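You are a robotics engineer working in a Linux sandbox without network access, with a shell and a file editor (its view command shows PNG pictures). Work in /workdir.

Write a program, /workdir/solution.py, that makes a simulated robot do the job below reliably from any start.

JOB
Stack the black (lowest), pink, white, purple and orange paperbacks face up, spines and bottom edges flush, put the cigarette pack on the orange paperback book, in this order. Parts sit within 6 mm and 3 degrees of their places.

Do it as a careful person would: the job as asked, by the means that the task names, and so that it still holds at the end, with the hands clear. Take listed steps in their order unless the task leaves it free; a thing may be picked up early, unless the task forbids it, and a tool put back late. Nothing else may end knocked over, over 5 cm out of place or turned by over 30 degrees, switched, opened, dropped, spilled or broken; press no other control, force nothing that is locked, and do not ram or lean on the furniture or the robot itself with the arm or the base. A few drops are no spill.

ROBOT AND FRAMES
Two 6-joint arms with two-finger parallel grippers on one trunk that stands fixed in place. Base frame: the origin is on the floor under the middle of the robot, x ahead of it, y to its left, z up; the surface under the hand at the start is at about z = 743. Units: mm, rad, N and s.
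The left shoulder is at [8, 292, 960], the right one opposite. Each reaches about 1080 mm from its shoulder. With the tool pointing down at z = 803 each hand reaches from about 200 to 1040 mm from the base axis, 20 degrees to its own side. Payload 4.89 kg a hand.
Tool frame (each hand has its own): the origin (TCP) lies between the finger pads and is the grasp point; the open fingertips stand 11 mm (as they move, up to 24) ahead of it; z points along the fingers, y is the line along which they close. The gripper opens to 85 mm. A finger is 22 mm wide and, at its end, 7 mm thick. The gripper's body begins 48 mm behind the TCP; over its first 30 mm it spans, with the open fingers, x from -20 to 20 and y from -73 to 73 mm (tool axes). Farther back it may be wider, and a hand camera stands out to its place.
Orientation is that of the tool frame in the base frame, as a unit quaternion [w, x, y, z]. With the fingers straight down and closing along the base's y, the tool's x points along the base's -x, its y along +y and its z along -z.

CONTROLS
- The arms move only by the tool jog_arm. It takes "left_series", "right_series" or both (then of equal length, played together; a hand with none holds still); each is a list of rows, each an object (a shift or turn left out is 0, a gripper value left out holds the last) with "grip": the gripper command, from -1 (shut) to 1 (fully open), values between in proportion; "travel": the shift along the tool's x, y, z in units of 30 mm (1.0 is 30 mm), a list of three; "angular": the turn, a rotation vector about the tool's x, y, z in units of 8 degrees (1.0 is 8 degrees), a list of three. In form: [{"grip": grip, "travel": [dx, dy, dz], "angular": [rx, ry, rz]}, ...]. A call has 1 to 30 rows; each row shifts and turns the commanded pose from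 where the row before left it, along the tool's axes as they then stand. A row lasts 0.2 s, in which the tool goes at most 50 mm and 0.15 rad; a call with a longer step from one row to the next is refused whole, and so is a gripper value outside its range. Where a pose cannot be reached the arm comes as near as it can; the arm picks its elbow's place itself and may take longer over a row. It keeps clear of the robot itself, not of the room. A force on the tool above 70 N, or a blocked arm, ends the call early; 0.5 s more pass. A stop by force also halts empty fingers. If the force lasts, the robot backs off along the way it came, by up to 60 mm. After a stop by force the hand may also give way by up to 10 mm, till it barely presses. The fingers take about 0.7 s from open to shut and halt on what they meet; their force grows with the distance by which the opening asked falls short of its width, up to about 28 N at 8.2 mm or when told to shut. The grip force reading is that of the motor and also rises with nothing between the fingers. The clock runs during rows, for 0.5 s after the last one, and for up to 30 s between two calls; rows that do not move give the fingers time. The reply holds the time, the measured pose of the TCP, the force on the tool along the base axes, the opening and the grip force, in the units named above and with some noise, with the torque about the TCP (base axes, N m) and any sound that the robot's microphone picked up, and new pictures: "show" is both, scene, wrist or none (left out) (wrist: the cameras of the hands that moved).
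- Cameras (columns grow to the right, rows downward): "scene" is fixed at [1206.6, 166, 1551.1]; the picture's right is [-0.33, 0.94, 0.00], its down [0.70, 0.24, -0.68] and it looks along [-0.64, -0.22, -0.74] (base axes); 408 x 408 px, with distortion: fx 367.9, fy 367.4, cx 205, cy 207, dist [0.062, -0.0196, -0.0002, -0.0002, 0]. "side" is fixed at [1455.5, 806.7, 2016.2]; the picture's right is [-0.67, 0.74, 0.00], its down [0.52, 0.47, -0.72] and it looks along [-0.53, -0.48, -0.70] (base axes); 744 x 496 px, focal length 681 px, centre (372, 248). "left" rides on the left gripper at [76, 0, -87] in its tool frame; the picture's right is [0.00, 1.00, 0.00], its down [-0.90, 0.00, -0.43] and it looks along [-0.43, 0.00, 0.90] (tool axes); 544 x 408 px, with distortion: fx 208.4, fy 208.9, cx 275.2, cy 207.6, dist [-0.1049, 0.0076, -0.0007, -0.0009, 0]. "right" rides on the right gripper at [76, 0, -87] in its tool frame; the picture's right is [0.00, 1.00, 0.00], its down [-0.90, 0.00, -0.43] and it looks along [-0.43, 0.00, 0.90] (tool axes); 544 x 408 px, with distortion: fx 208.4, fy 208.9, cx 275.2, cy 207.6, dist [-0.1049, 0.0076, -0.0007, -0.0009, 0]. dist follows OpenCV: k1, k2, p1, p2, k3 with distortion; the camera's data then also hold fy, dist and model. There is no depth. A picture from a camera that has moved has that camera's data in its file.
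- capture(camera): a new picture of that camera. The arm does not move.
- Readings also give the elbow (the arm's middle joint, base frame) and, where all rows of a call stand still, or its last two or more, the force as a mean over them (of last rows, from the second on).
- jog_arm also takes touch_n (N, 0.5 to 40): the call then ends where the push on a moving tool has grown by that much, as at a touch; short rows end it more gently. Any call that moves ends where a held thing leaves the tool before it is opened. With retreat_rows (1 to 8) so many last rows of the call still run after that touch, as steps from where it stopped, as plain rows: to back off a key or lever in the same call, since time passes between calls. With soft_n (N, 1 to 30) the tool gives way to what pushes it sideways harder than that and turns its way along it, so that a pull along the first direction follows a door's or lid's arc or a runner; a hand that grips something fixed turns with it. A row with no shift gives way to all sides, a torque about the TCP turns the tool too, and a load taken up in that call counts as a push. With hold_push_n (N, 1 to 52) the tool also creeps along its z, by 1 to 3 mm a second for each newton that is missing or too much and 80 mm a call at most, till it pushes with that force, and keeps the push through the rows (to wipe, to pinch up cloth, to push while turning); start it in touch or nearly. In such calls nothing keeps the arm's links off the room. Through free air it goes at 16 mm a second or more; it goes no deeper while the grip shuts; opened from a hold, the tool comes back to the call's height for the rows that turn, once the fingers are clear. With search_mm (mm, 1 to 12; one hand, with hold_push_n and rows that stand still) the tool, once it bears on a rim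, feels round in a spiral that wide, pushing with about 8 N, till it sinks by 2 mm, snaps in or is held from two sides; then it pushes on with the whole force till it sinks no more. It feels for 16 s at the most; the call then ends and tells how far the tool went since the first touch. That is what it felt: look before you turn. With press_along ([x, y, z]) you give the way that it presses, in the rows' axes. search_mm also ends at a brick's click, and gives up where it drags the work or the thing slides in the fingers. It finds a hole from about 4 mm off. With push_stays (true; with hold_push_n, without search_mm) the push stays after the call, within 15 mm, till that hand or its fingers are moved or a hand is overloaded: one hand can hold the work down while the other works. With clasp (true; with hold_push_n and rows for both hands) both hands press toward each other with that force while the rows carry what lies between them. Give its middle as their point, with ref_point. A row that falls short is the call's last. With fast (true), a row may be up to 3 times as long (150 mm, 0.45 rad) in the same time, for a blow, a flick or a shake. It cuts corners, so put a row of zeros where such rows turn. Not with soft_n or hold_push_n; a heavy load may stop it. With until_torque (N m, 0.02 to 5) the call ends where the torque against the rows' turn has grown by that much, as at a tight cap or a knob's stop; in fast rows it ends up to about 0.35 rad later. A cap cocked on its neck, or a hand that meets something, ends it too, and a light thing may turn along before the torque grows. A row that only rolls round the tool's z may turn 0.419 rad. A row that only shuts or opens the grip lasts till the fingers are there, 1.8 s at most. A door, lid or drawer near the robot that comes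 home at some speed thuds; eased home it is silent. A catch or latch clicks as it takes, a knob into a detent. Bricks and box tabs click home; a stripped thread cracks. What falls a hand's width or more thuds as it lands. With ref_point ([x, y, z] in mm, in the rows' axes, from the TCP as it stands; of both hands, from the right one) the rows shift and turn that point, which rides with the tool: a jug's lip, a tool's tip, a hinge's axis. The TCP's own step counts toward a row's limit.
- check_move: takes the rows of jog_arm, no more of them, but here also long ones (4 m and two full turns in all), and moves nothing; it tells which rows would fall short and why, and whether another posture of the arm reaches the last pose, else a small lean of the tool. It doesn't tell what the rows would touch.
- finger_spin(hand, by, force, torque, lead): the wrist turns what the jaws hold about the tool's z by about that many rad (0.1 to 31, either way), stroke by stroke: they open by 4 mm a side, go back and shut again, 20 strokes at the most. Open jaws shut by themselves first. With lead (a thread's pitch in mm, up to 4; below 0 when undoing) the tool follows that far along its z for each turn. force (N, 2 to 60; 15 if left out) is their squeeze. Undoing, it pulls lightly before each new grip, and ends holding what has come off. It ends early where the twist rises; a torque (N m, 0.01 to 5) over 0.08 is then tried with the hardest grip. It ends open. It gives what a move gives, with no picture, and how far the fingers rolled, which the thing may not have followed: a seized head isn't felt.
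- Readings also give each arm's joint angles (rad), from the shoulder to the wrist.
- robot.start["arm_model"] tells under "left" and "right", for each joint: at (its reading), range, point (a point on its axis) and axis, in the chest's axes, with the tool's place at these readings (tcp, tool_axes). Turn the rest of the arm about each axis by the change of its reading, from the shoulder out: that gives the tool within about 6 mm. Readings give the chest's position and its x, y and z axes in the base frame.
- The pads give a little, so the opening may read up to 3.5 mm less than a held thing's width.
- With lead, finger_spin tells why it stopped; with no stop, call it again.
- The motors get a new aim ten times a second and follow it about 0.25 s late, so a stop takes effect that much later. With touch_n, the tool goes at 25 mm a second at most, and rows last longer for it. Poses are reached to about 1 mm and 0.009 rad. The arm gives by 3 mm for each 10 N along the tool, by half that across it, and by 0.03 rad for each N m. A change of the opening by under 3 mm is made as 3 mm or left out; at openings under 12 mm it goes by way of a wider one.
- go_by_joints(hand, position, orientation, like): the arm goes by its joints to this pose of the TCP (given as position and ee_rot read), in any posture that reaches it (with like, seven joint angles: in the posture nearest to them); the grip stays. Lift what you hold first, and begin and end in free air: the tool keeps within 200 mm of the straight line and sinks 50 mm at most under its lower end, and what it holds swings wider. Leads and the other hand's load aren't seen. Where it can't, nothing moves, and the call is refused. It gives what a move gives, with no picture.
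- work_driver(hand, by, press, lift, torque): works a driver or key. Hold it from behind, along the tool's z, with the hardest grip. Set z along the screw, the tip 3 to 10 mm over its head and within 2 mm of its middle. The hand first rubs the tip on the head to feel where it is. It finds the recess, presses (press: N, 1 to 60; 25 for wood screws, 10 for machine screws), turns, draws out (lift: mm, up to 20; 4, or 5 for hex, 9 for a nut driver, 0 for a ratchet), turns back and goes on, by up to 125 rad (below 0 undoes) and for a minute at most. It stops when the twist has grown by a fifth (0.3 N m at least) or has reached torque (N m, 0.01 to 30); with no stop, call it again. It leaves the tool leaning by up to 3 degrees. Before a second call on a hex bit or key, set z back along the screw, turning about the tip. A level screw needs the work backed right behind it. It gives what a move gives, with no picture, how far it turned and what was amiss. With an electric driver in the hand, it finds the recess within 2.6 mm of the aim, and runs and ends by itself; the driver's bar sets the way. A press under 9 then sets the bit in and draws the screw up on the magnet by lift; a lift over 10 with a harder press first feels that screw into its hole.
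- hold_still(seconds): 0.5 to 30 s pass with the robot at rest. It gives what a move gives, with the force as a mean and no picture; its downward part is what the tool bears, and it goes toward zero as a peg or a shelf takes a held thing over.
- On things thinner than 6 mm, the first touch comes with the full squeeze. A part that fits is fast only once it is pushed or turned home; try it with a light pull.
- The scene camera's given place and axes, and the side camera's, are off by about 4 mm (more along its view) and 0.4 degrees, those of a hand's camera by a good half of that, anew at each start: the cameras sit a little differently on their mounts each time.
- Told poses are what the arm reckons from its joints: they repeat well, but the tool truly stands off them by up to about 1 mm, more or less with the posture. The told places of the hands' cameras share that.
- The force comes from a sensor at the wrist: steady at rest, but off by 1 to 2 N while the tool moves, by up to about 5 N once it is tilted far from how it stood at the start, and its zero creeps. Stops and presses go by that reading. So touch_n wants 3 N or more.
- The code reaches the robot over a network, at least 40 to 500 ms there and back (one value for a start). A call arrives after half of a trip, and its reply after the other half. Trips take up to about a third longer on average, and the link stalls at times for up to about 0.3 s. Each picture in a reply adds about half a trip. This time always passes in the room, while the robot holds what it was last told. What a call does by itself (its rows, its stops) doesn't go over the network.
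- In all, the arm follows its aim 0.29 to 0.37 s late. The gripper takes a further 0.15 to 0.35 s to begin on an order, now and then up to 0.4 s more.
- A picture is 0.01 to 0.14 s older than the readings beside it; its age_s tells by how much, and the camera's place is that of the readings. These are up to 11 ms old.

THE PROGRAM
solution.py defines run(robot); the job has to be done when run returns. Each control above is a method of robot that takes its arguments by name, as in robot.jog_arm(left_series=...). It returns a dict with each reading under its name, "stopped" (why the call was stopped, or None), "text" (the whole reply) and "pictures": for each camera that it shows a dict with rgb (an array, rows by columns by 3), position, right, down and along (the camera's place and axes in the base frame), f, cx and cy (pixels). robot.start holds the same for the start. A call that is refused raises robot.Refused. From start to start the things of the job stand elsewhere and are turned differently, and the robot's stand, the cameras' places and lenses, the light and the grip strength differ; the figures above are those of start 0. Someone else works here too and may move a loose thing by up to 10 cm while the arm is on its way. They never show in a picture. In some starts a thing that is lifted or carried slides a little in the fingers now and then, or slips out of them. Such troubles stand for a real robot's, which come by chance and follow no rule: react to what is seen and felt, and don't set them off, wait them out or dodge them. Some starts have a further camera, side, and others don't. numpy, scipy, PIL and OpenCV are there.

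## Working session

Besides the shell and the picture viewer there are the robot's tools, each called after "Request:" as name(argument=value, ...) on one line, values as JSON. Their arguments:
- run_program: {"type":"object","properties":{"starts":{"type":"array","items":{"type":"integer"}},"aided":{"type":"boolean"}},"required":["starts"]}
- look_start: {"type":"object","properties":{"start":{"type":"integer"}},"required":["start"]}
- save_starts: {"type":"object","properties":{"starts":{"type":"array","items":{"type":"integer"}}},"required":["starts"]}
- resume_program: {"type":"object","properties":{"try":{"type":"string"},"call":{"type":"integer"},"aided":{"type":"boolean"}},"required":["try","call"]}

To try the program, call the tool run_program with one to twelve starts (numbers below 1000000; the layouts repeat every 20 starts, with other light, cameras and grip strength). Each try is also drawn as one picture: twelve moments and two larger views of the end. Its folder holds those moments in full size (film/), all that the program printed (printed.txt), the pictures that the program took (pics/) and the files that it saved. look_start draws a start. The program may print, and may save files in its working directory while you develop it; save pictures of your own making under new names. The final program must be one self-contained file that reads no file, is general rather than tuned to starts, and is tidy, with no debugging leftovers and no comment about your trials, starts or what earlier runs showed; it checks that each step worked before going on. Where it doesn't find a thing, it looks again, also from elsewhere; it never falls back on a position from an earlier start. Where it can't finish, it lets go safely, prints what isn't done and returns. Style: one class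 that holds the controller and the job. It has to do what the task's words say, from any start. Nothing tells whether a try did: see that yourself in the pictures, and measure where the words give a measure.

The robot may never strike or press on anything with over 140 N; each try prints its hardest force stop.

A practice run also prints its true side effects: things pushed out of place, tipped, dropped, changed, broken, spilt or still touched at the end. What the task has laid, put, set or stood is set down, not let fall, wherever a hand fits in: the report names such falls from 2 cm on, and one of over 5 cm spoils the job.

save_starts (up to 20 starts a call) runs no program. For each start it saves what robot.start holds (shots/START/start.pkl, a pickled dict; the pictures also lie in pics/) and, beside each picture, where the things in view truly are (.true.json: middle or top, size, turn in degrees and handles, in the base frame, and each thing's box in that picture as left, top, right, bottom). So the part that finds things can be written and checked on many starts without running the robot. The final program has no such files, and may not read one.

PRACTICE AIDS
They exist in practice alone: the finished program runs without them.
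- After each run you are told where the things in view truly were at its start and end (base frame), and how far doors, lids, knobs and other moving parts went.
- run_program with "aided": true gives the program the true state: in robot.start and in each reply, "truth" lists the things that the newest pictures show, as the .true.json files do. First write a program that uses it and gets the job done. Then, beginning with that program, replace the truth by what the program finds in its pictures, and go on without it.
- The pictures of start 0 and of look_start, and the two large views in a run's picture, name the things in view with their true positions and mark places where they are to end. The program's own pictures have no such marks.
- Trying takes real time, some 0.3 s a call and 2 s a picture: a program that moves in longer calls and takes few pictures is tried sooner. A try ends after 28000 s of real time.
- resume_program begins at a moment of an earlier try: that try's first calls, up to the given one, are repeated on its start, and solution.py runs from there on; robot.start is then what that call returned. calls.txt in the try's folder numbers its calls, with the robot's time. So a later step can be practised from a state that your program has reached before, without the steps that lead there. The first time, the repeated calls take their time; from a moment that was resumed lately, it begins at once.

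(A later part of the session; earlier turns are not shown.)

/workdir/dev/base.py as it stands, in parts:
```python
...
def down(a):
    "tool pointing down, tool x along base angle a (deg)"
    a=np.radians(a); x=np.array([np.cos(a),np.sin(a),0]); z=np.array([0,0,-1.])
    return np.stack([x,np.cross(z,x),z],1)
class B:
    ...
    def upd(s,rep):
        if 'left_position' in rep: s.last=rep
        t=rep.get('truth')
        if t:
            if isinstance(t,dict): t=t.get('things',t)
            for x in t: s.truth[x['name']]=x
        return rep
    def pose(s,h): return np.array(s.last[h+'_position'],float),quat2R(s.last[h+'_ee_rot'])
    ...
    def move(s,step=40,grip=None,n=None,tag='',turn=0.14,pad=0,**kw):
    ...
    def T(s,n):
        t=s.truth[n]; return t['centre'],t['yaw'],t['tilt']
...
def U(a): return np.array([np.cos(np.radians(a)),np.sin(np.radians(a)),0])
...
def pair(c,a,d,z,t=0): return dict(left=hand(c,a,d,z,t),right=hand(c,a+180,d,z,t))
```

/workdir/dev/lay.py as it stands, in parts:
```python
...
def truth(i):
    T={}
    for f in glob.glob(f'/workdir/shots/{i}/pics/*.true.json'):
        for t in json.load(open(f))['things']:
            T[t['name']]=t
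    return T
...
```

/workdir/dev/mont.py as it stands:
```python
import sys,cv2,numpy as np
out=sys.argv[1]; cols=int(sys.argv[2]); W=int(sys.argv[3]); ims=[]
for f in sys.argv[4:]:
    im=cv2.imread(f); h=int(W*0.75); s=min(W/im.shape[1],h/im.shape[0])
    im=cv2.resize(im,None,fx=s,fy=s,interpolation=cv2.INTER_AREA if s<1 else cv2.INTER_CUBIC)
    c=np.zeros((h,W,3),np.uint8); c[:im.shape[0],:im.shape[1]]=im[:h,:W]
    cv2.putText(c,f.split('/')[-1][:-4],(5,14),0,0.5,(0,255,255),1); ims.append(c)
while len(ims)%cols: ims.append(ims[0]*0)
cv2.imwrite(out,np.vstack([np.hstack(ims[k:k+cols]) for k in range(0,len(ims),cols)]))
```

```bash
cd /workdir; cat runs/006_start19/printed.txt | cut -c1-170 | sed 's/STOP:stopped in/STOP/; s/: the force on the tool.*//' | grep -v -E '^(low|raise|relax|up|open)' | head -64
```

```text
over black t=1.9  r p[ 582.5 -239.4  900.1] F[ 0.   0.  -0.2] w85.1
    black [583.0, -240.0, 755.0] 97.0 3
touch t=5.5 STOP row 8 (right hand)
press t=7.8  r p[ 583.5 -238.5  780.9] F[-2.   3.5 19. ] w86.5
drag t=9.9  r p[ 647.1 -229.2  778.6] F[-7.8 -2.2 19.2] w86.8
    black [645.0, -234.0, 754.0] 96.0 2
drag t=12.2  r p[ 711.8 -219.   777.2] F[-8.3 -1.1 18.8] w87.1
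    black [709.0, -223.0, 752.0] 96.0 2
drag t=14.4  r p[ 777.3 -209.5  772.5] F[-8.9 -2.2 19.5] w88.1
    black [769.0, -213.0, 748.0] 96.0 0
HOVER black t=18.7  l p[ 759.3 -122.3  911.7] F[0.7 0.3 0.2] w85.1 | r p[ 778.8 -304.1  911.3] F[-0.2  0.3 -0.3] w85.1
    black [769.0, -213.0, 748.0] 96.0 0
touch t=22.8 STOP row 7 (left hand)
press t=24.1  l p[ 760.5 -125.7  754.3] F[ 0.2 -1.5  2.3] w85.1 | r p[ 777.6 -300.4  754.4] F[-0.9  2.2  3.4] w85.1
   tip [np.float64(742.8), np.float64(742.9)]
squeeze t=27.9  l p[ 760.8 -132.4  755.6] F[-1.5 10.1  2.7] w85.1 | r p[ 777.3 -294.3  755.5] F[  2.4 -10.8  -1.6] w85.1
   tip [np.float64(744.1), np.float64(744.0)] gap 22.73865551859521 [-0.02, 0.11, -0.07]
lift t=30.1  l p[ 761.  -132.4  788.5] F[-1.6 11.  -2.5] w85.1 | r p[ 777.3 -294.5  790.8] F[  2.7 -11.1  -2.6] w85.1
carry t=34.2  l p[693.7 -82.5 789.8] F[-8.7  4.7 -0.8] w85.1 | r p[ 846.8 -139.4  790.8] F[ 9.6 -4.2 -2.7] w85.1
    black [770.0, -112.0, 768.0] 160.0 9
down t=36.6 STOP row 8 (left hand)
still t=37.7  l p[693.8 -82.7 772.4] F[ 0.6 -0.4  0.8] w85.1 | r p[ 846.6 -139.5  773.6] F[-0.4 -0.6  0.3] w85.1
   z 761.5306563015808
   goal [ 770. -110.    0.] 160
    black [770.0, -111.0, 748.0] 160.0 0
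HOVER pale pink t=45.4  l p[594.3 -38.6 911.3] F[ 0.9  0.  -0.6] w85.1 | r p[ 451.2 -258.1  911.9] F[0.3 0.3 0.2] w85.1
    pale pink [523.0, -148.0, 745.0] 147.0 0
touch t=49.3 STOP row 7 (right hand)
press t=50.5  l p[592.7 -40.4 754.1] F[1.9 0.2 2.2] w85.1 | r p[ 453.7 -255.3  754.3] F[-1.1  1.2  2.7] w85.1
   tip [np.float64(742.6), np.float64(742.8)]
squeeze t=54.3  l p[588.5 -46.6 755.8] F[5.  6.7 0.1] w85.1 | r p[ 456.9 -248.8  755.2] F[-3.7 -7.3  0.7] w85.1
   tip [np.float64(744.3), np.float64(743.7)] gap 22.254554361156067 [0.11, 0.2, -0.11]
lift t=56.6  l p[588.4 -47.  791.1] F[ 4.7  8.1 -1. ] w85.1 | r p[ 456.8 -249.3  789.9] F[-4.2 -8.5 -1.7] w85.1
carry t=59.9  l p[813.8   9.6 791.8] F[ 3.9 10.5 -1.5] w85.1 | r p[ 730.7 -217.3  790.2] F[-3.3 -9.5 -1.1] w85.1
    pale pink [773.0, -104.0, 780.0] 160.0 0
down t=62.0 STOP row 6 (right hand)
still t=63.0  l p[813.5   9.6 777.3] F[ 0.8  0.3 -0.3] w85.1 | r p[ 731.3 -217.7  776.5] F[-0.8 -0.7 -0.5] w85.1
   z 765.4306563015808
   goal [ 772.2 -104.9  748. ] 160.0
    pale pink [773.0, -104.0, 766.0] 160.0 0
HOVER white t=70.6  l p[429.1 126.5 912.1] F[ 1.  -0.6 -0.4] w85.1 | r p[ 352.2 -123.2  912. ] F[0.2 0.3 0. ] w85.1
    white [391.0, 2.0, 746.0] 163.0 0
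touch t=74.5 STOP row 7 (left hand)
press t=75.8  l p[428.6 124.  754.3] F[ 1.2 -0.1  3.6] w85.1 | r p[ 354.2 -119.8  754.3] F[-1.1  2.   2.3] w85.1
   tip [np.float64(742.8), np.float64(742.8)]
squeeze t=79.5  l p[426.5 116.9 755.5] F[3.1 9.8 1.1] w85.1 | r p[ 355.8 -113.1  755.4] F[-2.8 -9.2  1. ] w85.1
   tip [np.float64(744.0), np.float64(743.9)] gap 22.621071396500923 [0.08, 0.08, -0.13]
lift t=82.0  l p[425.5 116.6 796.9] F[ 3.9  8.6 -1.6] w85.1 | r p[ 355.1 -113.4  796.6] F[-2.7 -8.5 -1.6] w85.1
carry t=86.7  l p[812.   10.3 797.3] F[ 4.1  6.1 -1.9] w85.1 | r p[ 730.4 -216.1  796.8] F[-3.1 -6.  -1.8] w85.1
    white [771.0, -103.0, 787.0] 160.0 0
down t=88.8 STOP row 6 (left hand)
still t=89.9  l p[813.3  11.5 785.8] F[ 1.8  3.  -0.6] w85.1 | r p[ 731.4 -215.   785. ] F[-1.  -3.3 -1.5] w85.1
   z 773.9306563015808
   goal [ 771.5 -104.1  748. ] 160.0
    white [772.0, -102.0, 776.0] 160.0 0
HOVER purple t=97.2  l p[502.8 314.2 912.6] F[ 0.8 -0.3 -0.2] w85.1 | r p[537.5 155.6 912.6] F[-0.9  0.6 -0.6] w85.1
    purple [520.0, 234.0, 748.0] 102.0 0
touch t=101.1 STOP row 7 (left hand)
press t=102.4  l p[503.9 310.8 754.3] F[1.1 1.5 3.5] w85.1 | r p[536.3 157.3 754.6] F[ 0.1 -1.2  3.1] w85.1
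   tip [np.float64(742.8), np.float64(743.1)]
squeeze t=106.2  l p[504.7 303.3 755.3] F[-1.3 13.5  0.9] w85.1 | r p[535.  164.1 755.7] F[  0.2 -11.3   2.8] w85.1
   tip [np.float64(743.8), np.float64(744.2)] gap 22.460134774609855 [0.07, 0.17, -0.07]
lift t=108.9  l p[504.6 303.1 808.9] F[-1.9 10.9 -1.1] w85.1 | r p[534.9 163.8 808.2] F[  3.  -11.   -1.5] w85.1
carry t=114.0  l p[719.9 -69.  807.6] F[-9.4  4.7  0.2] w85.1 | r p[ 853.6 -119.9  812.1] F[10.6 -2.5  1.2] w85.1
```

```bash
cd /workdir; ls runs/006_start19/pics | tr '\n' ' ' | sed 's/[0-9a-z_]*.json //g'; echo; grep -n -B1 -A1 capture runs/006_start19/calls.txt | head -5; f=runs/006_start19/pics; python3 dev/mont.py dev/m.png 2 640 $(ls $f/*left.png | sed -n '7p;16p') $(ls $f/*right.png | sed -n '7p;16p')
```

```text
000_left.png 000_right.png 000_scene.png 000_side.png 002_left.png 003_right.png 009_left.png 010_right.png 013_left.png 014_right.png 016_left.png 017_right.png 021_left.png 022_right.png 032_left.png 033_right.png 041_left.png 042_right.png 044_left.png 045_right.png 056_left.png 057_right.png 064_left.png 065_right.png 067_left.png 068_right.png 079_left.png 080_right.png 087_left.png 088_right.png 090_left.png 091_right.png 102_left.png 103_right.png 110_left.png 111_right.png 112_side.png 
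1-1 1.9 s jog_arm
2:2 2.0 s capture
3:3 2.1 s capture
4-4 3.4 s jog_arm
--
```

View /workdir/dev/m.png

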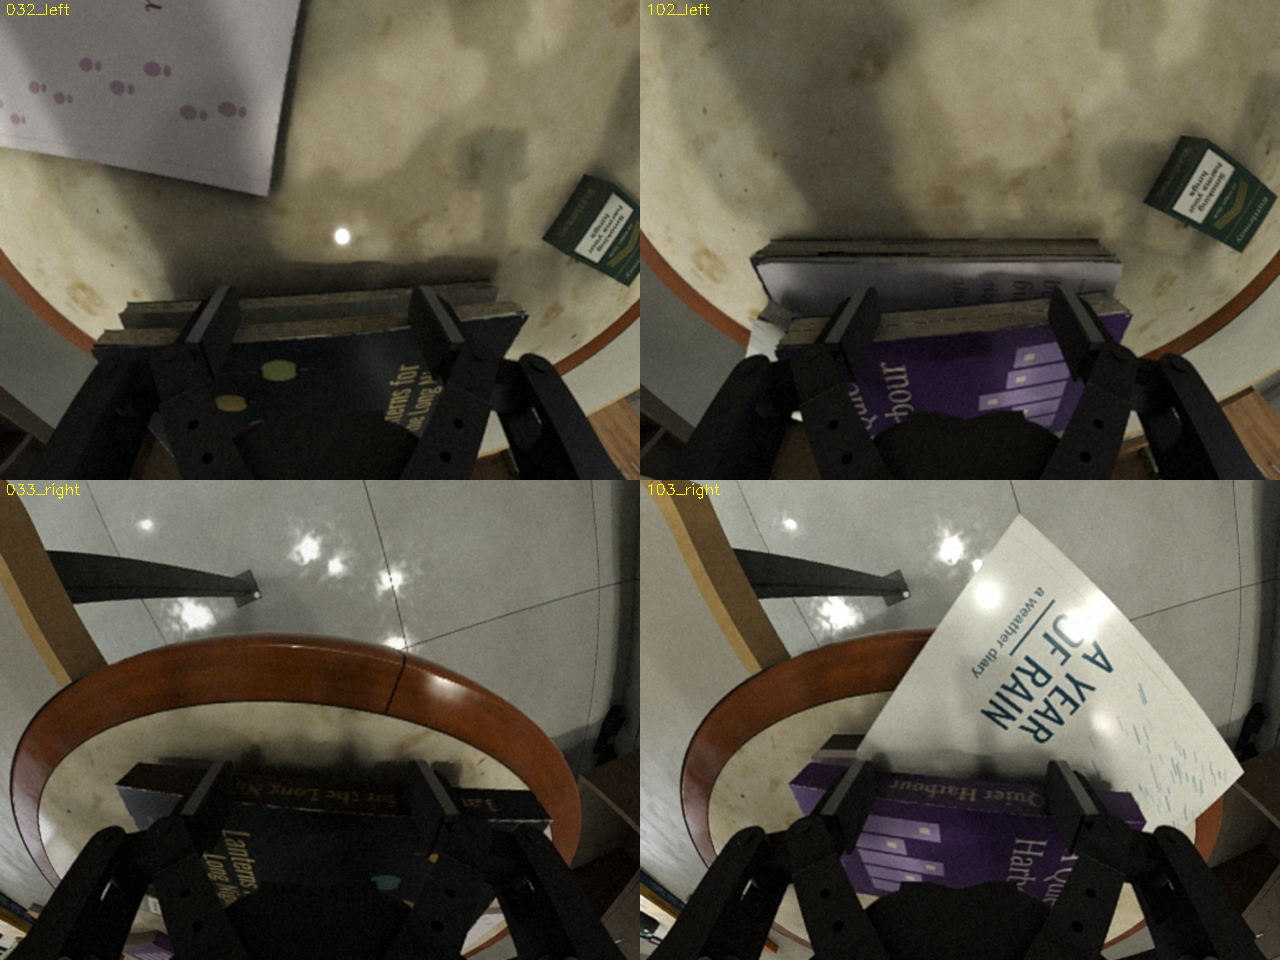

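```bash
cd /workdir; cat > dev/e4.py <<'E'
SZ={'black':(140,232,20),'pale pink':(140,219,8.6),'white':(142,218,12),'purple':(120,186,20),'orange':(111,178,16)}
def run(robot):
    b=B(robot); n='purple'; W,L,T=SZ[n]
    def look(cam='left'):
        b.upd(robot.capture(camera=cam)); c,y,t=b.T(n+' paperback book'); return np.array(c),y,t,b.truth['front half of the purple paperback book']['now']
    def sync():
        for h in b.cmd: b.cmd[h]=b.pose(h)
    def sq(a):
        return np.round([np.array(b.last['left_force'])@U(a),-np.array(b.last['right_force'])@U(a),np.array(b.last['left_force'])@U(a+90),b.last['left_force'][2],b.last['right_force'][2]],1)
    def test(g,F,builtin,t=2.5):
        print('=== g',g,'F',F,'builtin',builtin,'lean',t)
        half=W/2 if g%180==0 else L/2
        say=b.say; b.say=lambda tag,hs=0: b.last['stopped'] and tag not in('touch',) and print(tag,b.last['stopped'])
        c,yaw,_=b.T(n+' paperback book')
        a=(yaw+g+90)%360-90
        b.move(**pair(c,a,half+10,900,t),tag='HOVER '+n)
        c,yaw,_,_=look(); a=(yaw+g+90)%360-90; sync()
        b.move(**pair(c,a,half+7,750,t),tag='low',step=25)
        b.move(**pair(c,a,half+7,744,t),pad=2,tag='raise')
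        d=half-F/3.3
        if builtin:
            b.move(**pair(c,a,half-1,744,t),step=2,pad=1,tag='squeeze'); d=half
            b.cmd=pair(c,a,d,744,t)
        else: b.move(**pair(c,a,d,744,t),step=2,pad=3,tag='squeeze')
        def go(c0,a0,z0,c1,a1,z1,N,pad=0):
            rows={'left_series':[],'right_series':[]}; kw={}
            if builtin:
                mid=(b.pose('left')[0]+b.pose('right')[0])/2; p,R=b.pose('right')
                kw=dict(clasp=True,hold_push_n=F,ref_point=list(R.T@(mid-p)))
            for k in range(1,N+1):
                s=k/N; P=pair(c0+(c1-c0)*s,a0+(a1-a0)*s,d,z0+(z1-z0)*s,t)
                for h in P:
                    if builtin: 
                        m0=np.array([*(c0+(c1-c0)*(k-1)/N)[:2],z0+(z1-z0)*(k-1)/N]); m1=np.array([*(c0+(c1-c0)*s)[:2],z0+(z1-z0)*s])
                        rows[h+'_series']+=b.rows(h,m1,P[h][1],1,frm=(m0,b.cmd[h][1]))
                    else: rows[h+'_series']+=b.rows(h,*P[h],1)
                    b.cmd[h]=P[h]
            for h in rows: rows[h]+=[{}]*pad
            b.upd(robot.jog_arm(**rows,**kw))
            mid=(b.pose('left')[0]+b.pose('right')[0])/2
            print('  t%.1f'%b.last['clock'],b.last['stopped'] or '',sq(a1),'mid',mid,'dz %.1f'%(b.pose('left')[0][2]-b.pose('right')[0][2]),look())
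        go(c,a,744,c,a,744,8)
        go(c,a,744,c,a,790,6)
        c1=np.array([720,-60,0.]); c=np.array([*c[:2],0.]); c2=np.array([630,0,0.])
        go(c,a,790,c1,150,790,20)
        go(c1,150,790,c1,40,790,28)
        a2=85 if False else a
        go(c1,40,790,c2,a2,790,15)
        go(c2,a2,790,c2,a2,744.5,8)
        sync()
        b.move(**pair(c2,a2,half+7,746,t),step=3,tag='open')
        b.move(**pair(c2,a2,half+10,900,t),tag='up'); sync()
        b.say=say
    test(90,22,False); test(90,22,True); test(90,35,True); test(90,33,False)
    c,yaw,_=b.T(n+' paperback book')
E
cat dev/base.py dev/e4.py > solution.py
```

```text
(no output)
```

Request:
run_program(starts=[4], aided=true)

```text
start 4: the program ran to its end; ended at 130 s after 76 calls; force stops 0; side effects: none; picture: runs/007_start4/film.png
truly, at the start (base frame, mm): black paperback book middle [595.0, -384.0, 755.0], turned 88.0 degrees; pale pink paperback book middle [550.0, -283.0, 745.0], turned 138.0 degrees; white paperback book middle [410.0, -159.0, 746.0], turned 157.0 degrees; purple paperback book middle [618.0, 16.0, 748.0], turned -5.0 degrees; orange paperback book middle [603.0, 295.0, 747.0], turned 72.0 degrees; cigarette pack middle [851.0, 2.0, 753.0], turned -158.0 degrees; cover of the black paperback book middle [595.0, -385.0, 771.0], turned to -0.0 degrees (shut 0.0, open 180.0); front half of the black paperback book middle [595.0, -385.0, 765.0], turned to -0.0 degrees (shut 0.0, open 180.0); cover of the pale pink paperback book middle [550.0, -283.0, 751.0], turned to -0.0 degrees (shut 0.0, open 180.0); front half of the pale pink paperback book middle [550.0, -283.0, 749.0], turned to -0.0 degrees (shut 0.0, open 180.0); cover of the purple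 paperback book middle [618.0, 16.0, 762.0], turned to -0.0 degrees (shut 0.0, open 180.0); front half of the purple paperback book middle [618.0, 16.0, 757.0], turned to -0.0 degrees (shut 0.0, open 180.0); cover of the orange paperback book middle [603.0, 295.0, 758.0], turned to -0.0 degrees (shut 0.0, open 180.0); front half of the orange paperback book middle [603.0, 295.0, 754.0], turned to -0.0 degrees (shut 0.0, open 180.0); cover of the white paperback book middle [410.0, -159.0, 754.0], turned to -0.0 degrees (shut 0.0, open 180.0); front half of the white paperback book middle [410.0, -159.0, 751.0], turned to -0.0 degrees (shut 0.0, open 180.0)
truly, at the end (base frame, mm): black paperback book middle [595.0, -384.0, 755.0], turned 88.0 degrees; pale pink paperback book middle [550.0, -283.0, 745.0], turned 138.0 degrees; white paperback book middle [410.0, -159.0, 746.0], turned 157.0 degrees; purple paperback book middle [635.0, 1.0, 748.0], turned 5.0 degrees; orange paperback book middle [603.0, 295.0, 747.0], turned 72.0 degrees; cigarette pack middle [851.0, 2.0, 753.0], turned -158.0 degrees; cover of the purple paperback book middle [635.0, 1.0, 762.0], turned to -0.0 degrees (shut 0.0, open 180.0); front half of the purple paperback book middle [635.0, 1.0, 757.0], turned to -0.0 degrees (shut 0.0, open 180.0); cover of the orange paperback book middle [603.0, 295.0, 758.0], turned to -0.0 degrees (shut 0.0, open 180.0); front half of the orange paperback book middle [603.0, 295.0, 754.0], turned to -0.0 degrees (shut 0.0, open 180.0); cover of the pale pink paperback book middle [550.0, -283.0, 751.0], turned to -0.0 degrees (shut 0.0, open 180.0); front half of the pale pink paperback book middle [550.0, -283.0, 749.0], turned to -0.0 degrees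 (shut 0.0, open 180.0); cover of the white paperback book middle [410.0, -159.0, 754.0], turned to -0.0 degrees (shut 0.0, open 180.0); front half of the white paperback book middle [410.0, -159.0, 751.0], turned to -0.0 degrees (shut 0.0, open 180.0); cigarette pack lid middle [867.0, -36.0, 756.0], turned to -0.0 degrees (shut 0.0, open 150.0); cover of the black paperback book middle [595.0, -385.0, 771.0], turned to -0.0 degrees (shut 0.0, open 180.0)
truly, parts that move: cover of the black paperback book turns from 0 (shut) to 180 (open) degrees: -0 at the start, -0 to -0 on the way, -0 at the end; front half of the black paperback book turns from 0 (shut) to 180 (open) degrees: -0 at the start, -0 to -0 on the way, -0 at the end; cover of the pale pink paperback book turns from 0 (shut) to 180 (open) degrees: -0 at the start, -0 to -0 on the way, -0 at the end; front half of the pale pink paperback book turns from 0 (shut) to 180 (open) degrees: -0 at the start, -0 to -0 on the way, -0 at the end; cover of the purple paperback book turns from 0 (shut) to 180 (open) degrees: -0 at the start, -0 to -0 on the way, -0 at the end; front half of the purple paperback book turns from 0 (shut) to 180 (open) degrees: -0 at the start, -0 to -0 on the way, -0 at the end; cover of the orange paperback book turns from 0 (shut) to 180 (open) degrees: -0 at the start, -0 to -0 on the way, -0 at the end; front half of the orange paperback book turns from 0 (shut) to 180 (open) degrees: -0 at the start, -0 to -0 on the way, -0 at the end
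0.4 -60.8 800. ] dz -5.3 (array([720., -61., 792.]), 60.0, 2, -0.0)
  t25.2  [15.5 15.3  0.6 -0.9 -1.9] mid [720.6 -58.9 800.6] dz 2.6 (array([721., -59., 793.]), -50.0, 1, -0.0)
  t29.1  [19.4 19.2  1.7 -1.8 -1.5] mid [630.8  -0.4 800.2] dz 0.3 (array([630.,   0., 793.]), -5.0, 0, -0.0)
  t31.5  [19.4 20.5  1.8  0.7  0. ] mid [630.8   0.  755.5] dz 0.1 (array([631.,   0., 748.]), -5.0, 0, -0.0)
=== g 90 F 22 builtin True lean 2.5
  t43.3  [21.9 22.5 -0.1  0.7  1.8] mid [630.6  -0.  755.1] dz -0.3 (array([630.,   0., 748.]), -5.0, 0, -0.0)
  t45.4  [21.4 22.  -0.9 -1.4 -2.1] mid [630.5   0.  799.8] dz 0.9 (array([630.,   0., 793.]), -5.0, 0, -0.0)
  t50.2  [23.5 23.6 -2.7 -1.2 -1.7] mid [727.2 -57.9 800.7] dz -4.8 (array([727., -58., 793.]), 60.0, 1, -0.0)
  t56.7  [24.1 24.1 -1.  -1.1 -2. ] mid [714.1 -54.1 800.4] dz 5.3 (array([714., -54., 793.]), -50.0, 2, -0.0)
  t60.6  [23.2 24.3  0.9 -1.  -1.4] mid [629.8   1.3 799.9] dz 1.0 (array([629.,   1., 793.]), -5.0, 0, -0.0)
  t63.0  [22.5 24.3  0.6 -0.2  2.3] mid [629.9   1.2 754.9] dz 0.3 (array([629.,   1., 748.]), -5.0, 0, -0.0)
=== g 90 F 35 builtin True lean 2.5
  t74.6  [35.4 34.8 -0.1  0.6  6.5] mid [630.   -0.2 756. ] dz 0.1 (array([630.,   0., 748.]), -5.0, 0, -0.0)
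  t76.6  [35.6 35.5 -1.5 -1.2 -1.4] mid [629.6  -0.5 799.5] dz 0.5 (array([630.,   0., 792.]), -5.0, 0, -0.0)
  t81.5  [36.6 36.9 -1.2  0.1 -3.3] mid [730.6 -56.6 800.2] dz -5.4 (array([731., -57., 792.]), 60.0, 2, -0.0)
  t87.9  [36.3 37.1  0.2 -1.7 -0.5] mid [711.6 -51.8 799.9] dz 5.7 (array([712., -52., 792.]), -50.0, 2, -0.0)
  t91.8  [35.6 36.7  2.5 -0.6 -1. ] mid [630.6   1.3 799.6] dz 0.3 (array([630.,   1., 792.]), -5.0, 0, -0.0)
  t94.2  [36.2 37.7  2.1  0.6  3.8] mid [630.5   1.3 755.8] dz 0.1 (array([631.,   1., 748.]), -5.0, 0, -0.0)
=== g 90 F 33 builtin False lean 2.5
  t107.3  [29.5 28.9 -2.4  3.2  1.4] mid [577.2  -1.4 755.2] dz -0.1 (array([578.,  -1., 748.]), 5.0, 0, -0.0)
  t109.4  [28.7 29.7 -1.5 -1.6 -1.5] mid [577.4  -1.3 799.8] dz -1.0 (array([578.,  -1., 793.]), 5.0, 0, -0.0)
  t114.2  [27.4 27.9 -0.4 -0.6 -2.4] mid [719.8 -61.2 799.6] dz -5.7 (array([720., -61., 792.]), 60.0, 2, 0.0)
  t120.7  [24.2 24.5 -0.4 -0.7 -1.6] mid [720.6 -58.5 800.4] dz 2.5 (array([721., -59., 793.]), -49.0, 1, -0.0)
  t124.6  [26.6 27.4 -0.2 -1.3 -0.9] mid [630.1  -0.6 799.5] dz -1.2 (array([630.,   0., 792.]), 5.0, 0, -0.0)
  t127.0  [26.2 26.9  0.5  0.  -0.8] mid [629.8  -0.6 755.1] dz -0.3 (array([630.,   0., 748.]), 5.0, 0, -0.0)
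```

```bash
cd /workdir; head -8 runs/007_start4/printed.txt | cut -c1-200
```

```text
=== g 90 F 22 builtin False lean 2.5
  t11.8  [21.4 21.5  0.4  1.4  2.6] mid [618.8  16.2 755.3] dz 0.1 (array([619.,  16., 748.]), -5.0, 0, -0.0)
  t13.8  [21.1 20.5  0.5 -1.4 -1.3] mid [618.8  16.4 799.8] dz 1.1 (array([618.,  16., 792.]), -5.0, 0, -0.0)
  t18.8  [20.4 19.8 -0.3 -1.1 -0.7] mid [720.4 -60.8 800. ] dz -5.3 (array([720., -61., 792.]), 60.0, 2, -0.0)
  t25.2  [15.5 15.3  0.6 -0.9 -1.9] mid [720.6 -58.9 800.6] dz 2.6 (array([721., -59., 793.]), -50.0, 1, -0.0)
  t29.1  [19.4 19.2  1.7 -1.8 -1.5] mid [630.8  -0.4 800.2] dz 0.3 (array([630.,   0., 793.]), -5.0, 0, -0.0)
  t31.5  [19.4 20.5  1.8  0.7  0. ] mid [630.8   0.  755.5] dz 0.1 (array([631.,   0., 748.]), -5.0, 0, -0.0)
=== g 90 F 22 builtin True lean 2.5
```

```bash
cd /workdir; cat > dev/e5.py <<'E'
def run(robot):
    b=B(robot)
    np.set_printoptions(precision=2)
    def err(tag):
        print(tag,' | '.join('%s %s'%(b.pose(h)[0]-b.cmd[h][0],np.degrees(Rot.from_matrix(b.pose(h)[1]@b.cmd[h][1].T).as_rotvec())) for h in b.cmd))
    b.say=lambda *a:0
    for c,a,z in (([620,0],90,900),([620,0],90,800),([720,-60],150,800),([720,-60],90,800),([720,-60],40,800),([500,0],90,800),([620,0],90,800),([620,0],90,801),([620,0],90,802),([620,0],90,801),([620,0],90,800)):
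        b.move(**pair(c,a,150,z,2.5)); err('%s %d %d'%(c,a,z))
        if a!=90: b.upd(robot.hold_still(seconds=1)); err('   still')
    print(b.last['left_ee_rot'],b.last['left_joint angles'])
    b.move(**pair([620,0],90,160,740,2.5),touch_n=3); print(b.last['stopped'][:30], b.pose('left')[0],b.pose('right')[0])
    b.cmd=pair([620,0],90,160,b.pose('left')[0][2]-pair([0,0],90,0,0,2.5)['left'][0][2],2.5)
    for c,a,z in (([620,0],90,800),([720,-60],150,800),([720,-60],40,800)):
        b.move(**pair(c,a,150,z,2.5)); err('%s %d %d'%(c,a,z))
    # views of the surroundings
    b.move(**pair([620,0],90,150,900,0))
    b.move(left=([560,350,1150],down(180)),right=([560,-300,1150],down(180)),show='wrist')
    b.move(left=([700,350,1150],down(90)),right=([700,-300,1150],down(-90)),show='wrist')
    b.move(left=([500,350,1100],down(270)),show='wrist')
E
cat dev/base.py dev/e5.py > solution.py
```

```text
(no output)
```

Request:
run_program(starts=[4])

```text
start 4: the program ran to its end; ended at 46 s after 21 calls; force stops 0; side effects: none; picture: runs/008_start4/film.png
truly, at the start (base frame, mm): black paperback book middle [595.0, -384.0, 755.0], turned 88.0 degrees; pale pink paperback book middle [550.0, -283.0, 745.0], turned 138.0 degrees; white paperback book middle [410.0, -159.0, 746.0], turned 157.0 degrees; purple paperback book middle [618.0, 16.0, 748.0], turned -5.0 degrees; orange paperback book middle [603.0, 295.0, 747.0], turned 72.0 degrees; cigarette pack middle [851.0, 2.0, 753.0], turned -158.0 degrees; cover of the black paperback book middle [595.0, -385.0, 771.0], turned to -0.0 degrees (shut 0.0, open 180.0); front half of the black paperback book middle [595.0, -385.0, 765.0], turned to -0.0 degrees (shut 0.0, open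 180.0); cover of the pale pink paperback book middle [550.0, -283.0, 751.0], turned to -0.0 degrees (shut 0.0, open 180.0); front half of the pale pink paperback book middle [550.0, -283.0, 749.0], turned to -0.0 degrees (shut 0.0, open 180.0); cover of the purple paperback book middle [618.0, 16.0, 762.0], turned to -0.0 degrees (shut 0.0, open 180.0); front half of the purple paperback book middle [618.0, 16.0, 757.0], turned to -0.0 degrees (shut 0.0, open 180.0); cover of the orange paperback book middle [603.0, 295.0, 758.0], turned to -0.0 degrees (shut 0.0, open 180.0); front half of the orange paperback book middle [603.0, 295.0, 754.0], turned to -0.0 degrees (shut 0.0, open 180.0); cover of the white paperback book middle [410.0, -159.0, 754.0], turned to -0.0 degrees (shut 0.0, open 180.0); front half of the white paperback book middle [410.0, -159.0, 751.0], turned to -0.0 degrees (shut 0.0, open 180.0)
truly, at the end (base frame, mm): black paperback book middle [595.0, -384.0, 755.0], turned 88.0 degrees; pale pink paperback book middle [550.0, -283.0, 745.0], turned 138.0 degrees; white paperback book middle [410.0, -159.0, 746.0], turned 157.0 degrees; purple paperback book middle [618.0, 16.0, 748.0], turned -5.0 degrees; orange paperback book middle [603.0, 295.0, 747.0], turned 72.0 degrees; cigarette pack middle [851.0, 2.0, 753.0], turned -158.0 degrees; cover of the orange paperback book middle [603.0, 295.0, 758.0], turned to -0.0 degrees (shut 0.0, open 180.0); front half of the orange paperback book middle [603.0, 295.0, 754.0], turned to -0.0 degrees (shut 0.0, open 180.0); cover of the black paperback book middle [595.0, -385.0, 771.0], turned to -0.0 degrees (shut 0.0, open 180.0); wooden book rack middle [505.0, 610.0, 808.0], turned 180.0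 degrees; front half of the black paperback book middle [595.0, -385.0, 765.0], turned to -0.0 degrees (shut 0.0, open 180.0); book middle [515.0, 685.0, 857.0], turned 90.0 degrees; cover of the pale pink paperback book middle [550.0, -283.0, 751.0], turned to -0.0 degrees (shut 0.0, open 180.0); cover of the yellow paperback book middle [752.0, 462.0, 775.0], turned to -0.0 degrees (shut 0.0, open 180.0); front half of the pale pink paperback book middle [550.0, -283.0, 749.0], turned to -0.0 degrees (shut 0.0, open 180.0); front half of the yellow paperback book middle [752.0, 462.0, 772.0], turned to -0.0 degrees (shut 0.0, open 180.0)
truly, parts that move: cover of the black paperback book turns from 0 (shut) to 180 (open) degrees: -0 at the start, -0 to -0 on the way, -0 at the end; front half of the black paperback book turns from 0 (shut) to 180 (open) degrees: -0 at the start, -0 to -0 on the way, -0 at the end; cover of the pale pink paperback book turns from 0 (shut) to 180 (open) degrees: -0 at the start, -0 to -0 on the way, -0 at the end; front half of the pale pink paperback book turns from 0 (shut) to 180 (open) degrees: -0 at the start, -0 to -0 on the way, -0 at the end; cover of the purple paperback book turns from 0 (shut) to 180 (open) degrees: -0 at the start, -0 to -0 on the way, -0 at the end; front half of the purple paperback book turns from 0 (shut) to 180 (open) degrees: -0 at the start, -0 to -0 on the way, -0 at the end; cover of the orange paperback book turns from 0 (shut) to 180 (open) degrees: -0 at the start, -0 to -0 on the way, -0 at the end; front half of the orange paperback book turns from 0 (shut) to 180 (open) degrees: -0 at the start, -0 to -0 on the way, -0 at the end
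[620, 0] 90 900 [-0.3  -0.07 -0.07] [ 0.15  0.08 -0.16] | [-0.3   0.77 -0.37] [-0.31  0.25 -0.16]
[620, 0] 90 800 [ 0.2  -0.47  0.23] [ 0.15  0.08 -0.  ] | [-0.3   0.27 -0.37] [ 0.09 -0.01  0.32]
[720, -60] 150 800 [ 0.04 -0.33 -0.07] [ 0.18 -0.04  0.21] | [-0.24 -0.07  0.43] [-0.11 -0.1  -0.16]
   still [-0.06 -0.23  0.13] [ 0.18 -0.04  0.1 ] | [-0.44  0.03  0.23] [-0.14 -0.21 -0.27]
[720, -60] 90 800 [-0.2   0.43 -0.47] [0.07 0.   0.16] | [ 0.2  -0.33  0.03] [ 0.09  0.   -0.16]
[720, -60] 40 800 [-0.29  0.11  0.43] [0.18 0.   0.02] | [-0.11 -0.21 -0.27] [ 0.01 -0.18  0.02]
   still [-0.09  0.11  0.33] [0.18 0.01 0.13] | [ 0.09  0.09 -0.17] [ 0.11 -0.14  0.13]
[500, 0] 90 800 [-0.3   0.13 -0.87] [-0.17 -0.24  0.17] | [-0.5   0.47 -0.17] [ 0.09 -0.16 -0.17]
[620, 0] 90 800 [ 0.3  -0.67 -0.47] [-0.09  0.17  0.16] | [ 0.6   0.47 -0.67] [0.09 0.15 0.33]
[620, 0] 90 801 [-0.3  -0.37 -0.47] [-0.25  0.    0.16] | [ 0.1   0.57 -0.57] [ 0.17 -0.09  0.32]
[620, 0] 90 802 [-0.5  -0.47 -0.27] [-0.25  0.    0.16] | [ 0.3   0.57 -0.47] [ 0.17 -0.09  0.32]
[620, 0] 90 801 [-0.4  -0.37 -0.57] [-0.25  0.    0.16] | [ 0.2   0.57 -0.57] [ 0.17 -0.09  0.32]
[620, 0] 90 800 [-0.4  -0.27 -0.47] [-0.25  0.    0.16] | [ 0.1   0.67 -0.57] [ 0.17 -0.09  0.32]
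[0.017, 0.706, 0.708, -0.017] [0.195, 0.534, 0.0, 1.81, 2.353, 1.525, -1.374]
stopped in row 2 (right hand): [620.2 169.6 762.9] [ 620.3 -169.7  763.1]
[620, 0] 90 800 [-0.5  -2.17 -0.07] [-0.09  0.    0.08] | [-0.5   2.27 -0.07] [ 0.17 -0.08  0.16]
[720, -60] 150 800 [ 0.04 -3.03 -0.17] [-0.01  0.13 -0.02] | [-0.24  2.63  0.23] [0.1 0.2 0.2]
[720, -60] 40 800 [-0.79 -2.09  0.03] [0.18 0.01 0.13] | [0.49 2.19 0.83] [ 0.15 -0.25  0.13]
```

```bash
cd /workdir; f=runs/008_start4/pics; python3 dev/mont.py dev/m.png 2 600 $f/019_left.png $f/019_right.png $f/020_left.png $f/021_left.png; python3 - <<'E'
import json,glob
seen={}
for i in range(20):
    for f in glob.glob(f'/workdir/shots/{i}/pics/*.true.json'):
        for t in json.load(open(f))['things']: seen.setdefault(t['name'],t)
print([k for k in seen if 'paperback' not in k]); print(seen['cigarette pack lid'])
E
```

```text
['cigarette pack', 'cigarette pack lid']
{'name': 'cigarette pack lid', 'centre': [756.0, -99.0, 756.0], 'handles': [[763.0, -102.0, 764.0]], 'moves': 'turns', 'axis': [-0.4, -0.92, 0.0], 'pivot': [760.0, -100.0, 743.0], 'now': -0.0, 'shut_open': [0.0, 150.0], 'box': [483, 353, 518, 380]}[ WARN:0@0.020] global loadsave.cpp:275 findDecoder imread_('runs/008_start4/pics/019_left.png'): can't open/read file: check file path/integrity
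Traceback (most recent call last):
  File "/workdir/dev/mont.py", line 4, in <module>
    im=cv2.imread(f); h=int(W*0.75); s=min(W/im.shape[1],h/im.shape[0])
                                             ^^^^^^^^
AttributeError: 'NoneType' object has no attribute 'shape'
```

View /workdir/dev/m.png

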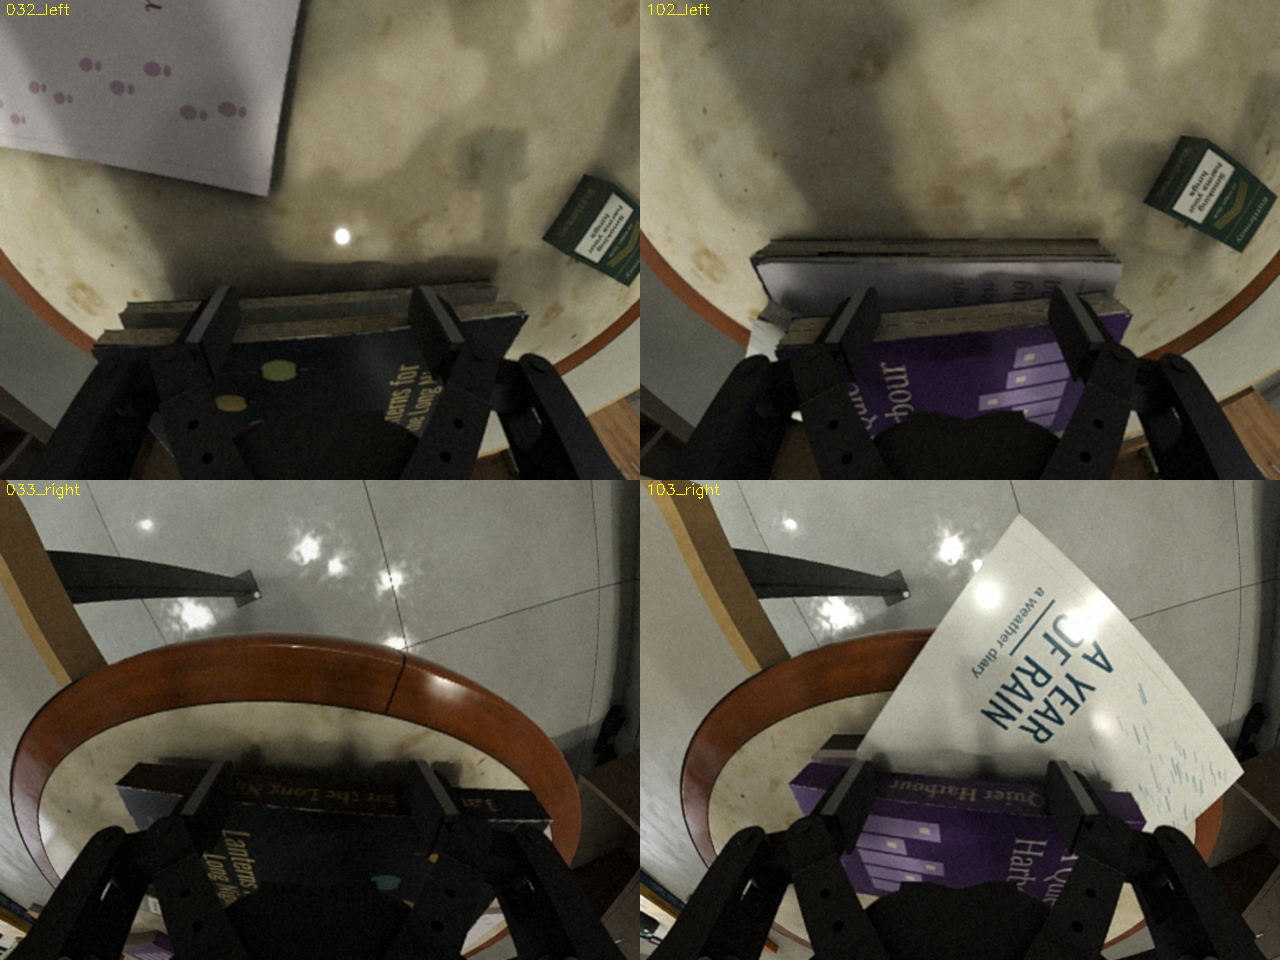

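```bash
cd /workdir; cat > dev/e6.py <<'E'
SZ={'black':(140,232,20),'pale pink':(140,219,8.6),'white':(142,218,12),'purple':(120,186,20),'orange':(111,178,16)}
def run(robot):
    b=B(robot); D=[]
    say=b.say; b.say=lambda tag,hs=0: b.last['stopped'] and tag!='touch' and print(tag,b.last['stopped'])
    def keep(tag,rep):
        for c,p in rep['pictures'].items():
            D.append(dict(tag=tag,cam=c,pic=p,truth=rep.get('truth'),read={k:v for k,v in b.last.items() if k.startswith(('left','right'))}))
    keep('start',robot.start)
    keep('s2',b.move(left=([560,250,1050],down(180)),right=([560,-270,1050],down(180)),show='both'))
    keep('s3',b.move(left=([700,130,1000],down(90)),right=([700,-190,1000],down(270)),show='wrist'))
    keep('s4',b.move(left=([640,270,1020],down(20)),right=([640,-290,1020],down(-20)),show='wrist'))
    b.move(left=([500,300,1000],down(100)),right=([500,-350,1000],down(260)))
    park={'left':([500,300,1000],down(120)),'right':([500,-350,1000],down(240))}
    def close(n):
        c,yaw,_=b.T(n); h='left' if c[1]>-20 else 'right'; o='right' if h=='left' else 'left'
        for a in ((170,80) if h=='left' else (190,280)):
            c,yaw,_=b.T(n); p=np.array([c[0],c[1],880 if 'pack' in n else 910])-U(a)*60
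            keep(n,b.move(**{h:(p,down(a))},show='wrist'))
        b.move(**{h:park[h]})
    for n in ('black','white','purple','orange'): close(n+' paperback book')
    close('cigarette pack')
    K='black paperback book'
    c,yaw,_=b.T(K)
    b.move(right=([c[0],c[1],900],down(yaw+90)),show='wrist'); c,yaw,_=b.T(K)
    b.move(right=([c[0],c[1],795],down(yaw+90)))
    b.move(right=([c[0],c[1],775],None),step=3)
    p=b.cmd['right'][0]; R=b.cmd['right'][1]
    b.move(right=(p,None),n=4,hold_push_n=20)
    b.move(right=(p+[150,10,0],None),step=10,hold_push_n=20,show='wrist'); print('drag',b.last['right_force'],np.array(b.T(K)[0])-c)
    b.cmd['right']=(b.pose('right')[0]-[0,0,6],R)
    b.move(right=([*b.cmd['right'][0][:2],900],None)); print(b.pose('right')[0]-b.cmd['right'][0],np.degrees(Rot.from_matrix(b.pose('right')[1]@R.T).as_rotvec()))
    b.cmd['right']=(b.pose('right')[0],R)
    close('pale pink paperback book'); close(K)
    pickle.dump(D,open('data.pkl','wb'))
    n='purple paperback book'; W,L,T=SZ['purple']; t=2.5
    c,yaw,_=b.T(n)
    if abs(np.sin(np.radians(yaw)))<0.8 or np.hypot(c[0]-60,c[1]+350)>880: return
    g=0 if yaw>0 else 180; half=W/2; a=yaw+g
    b.move(**pair(c,a,half+10,900,t),show='wrist'); c,yaw,_=b.T(n); a=yaw+g; d=half-8
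    b.move(**pair(c,a,half+7,744,t),step=25)
    b.move(**pair(c,a,d,744,t),step=2,pad=2)
    def go(c0,a0,z0,c1,a1,z1,N):
        rows={'left_series':[],'right_series':[]}
        for k in range(1,N+1):
            s=k/N; P=pair(c0+(c1-c0)*s,a0+(a1-a0)*s,d,z0+(z1-z0)*s,t)
            for h in P: rows[h+'_series']+=b.rows(h,*P[h],1); b.cmd[h]=P[h]
        b.upd(robot.jog_arm(**rows,show='wrist'))
        print(b.last['stopped'] or '',np.round(np.array(b.last['left_force'])@U(a1)),(b.pose('left')[0]+b.pose('right')[0])/2,'dz %.1f'%(b.pose('left')[0][2]-b.pose('right')[0][2]),b.T(n),b.truth['front half of the '+n]['now'])
    c=np.array([*c[:2],0.]); c1=np.array([700,0,0.])
    go(c,a,744,c,a,790,6); go(c,a,790,c1,150,790,20); go(c1,150,790,c1,40,790,28); go(c1,40,790,c,a,790,18); go(c,a,790,c,a,744,8)
    b.move(**pair(c,a,half+7,744,t),step=3); b.move(**pair(c,a,half+7,900,t))
E
cat dev/base.py dev/e6.py > solution.py
```

```text
(no output)
```

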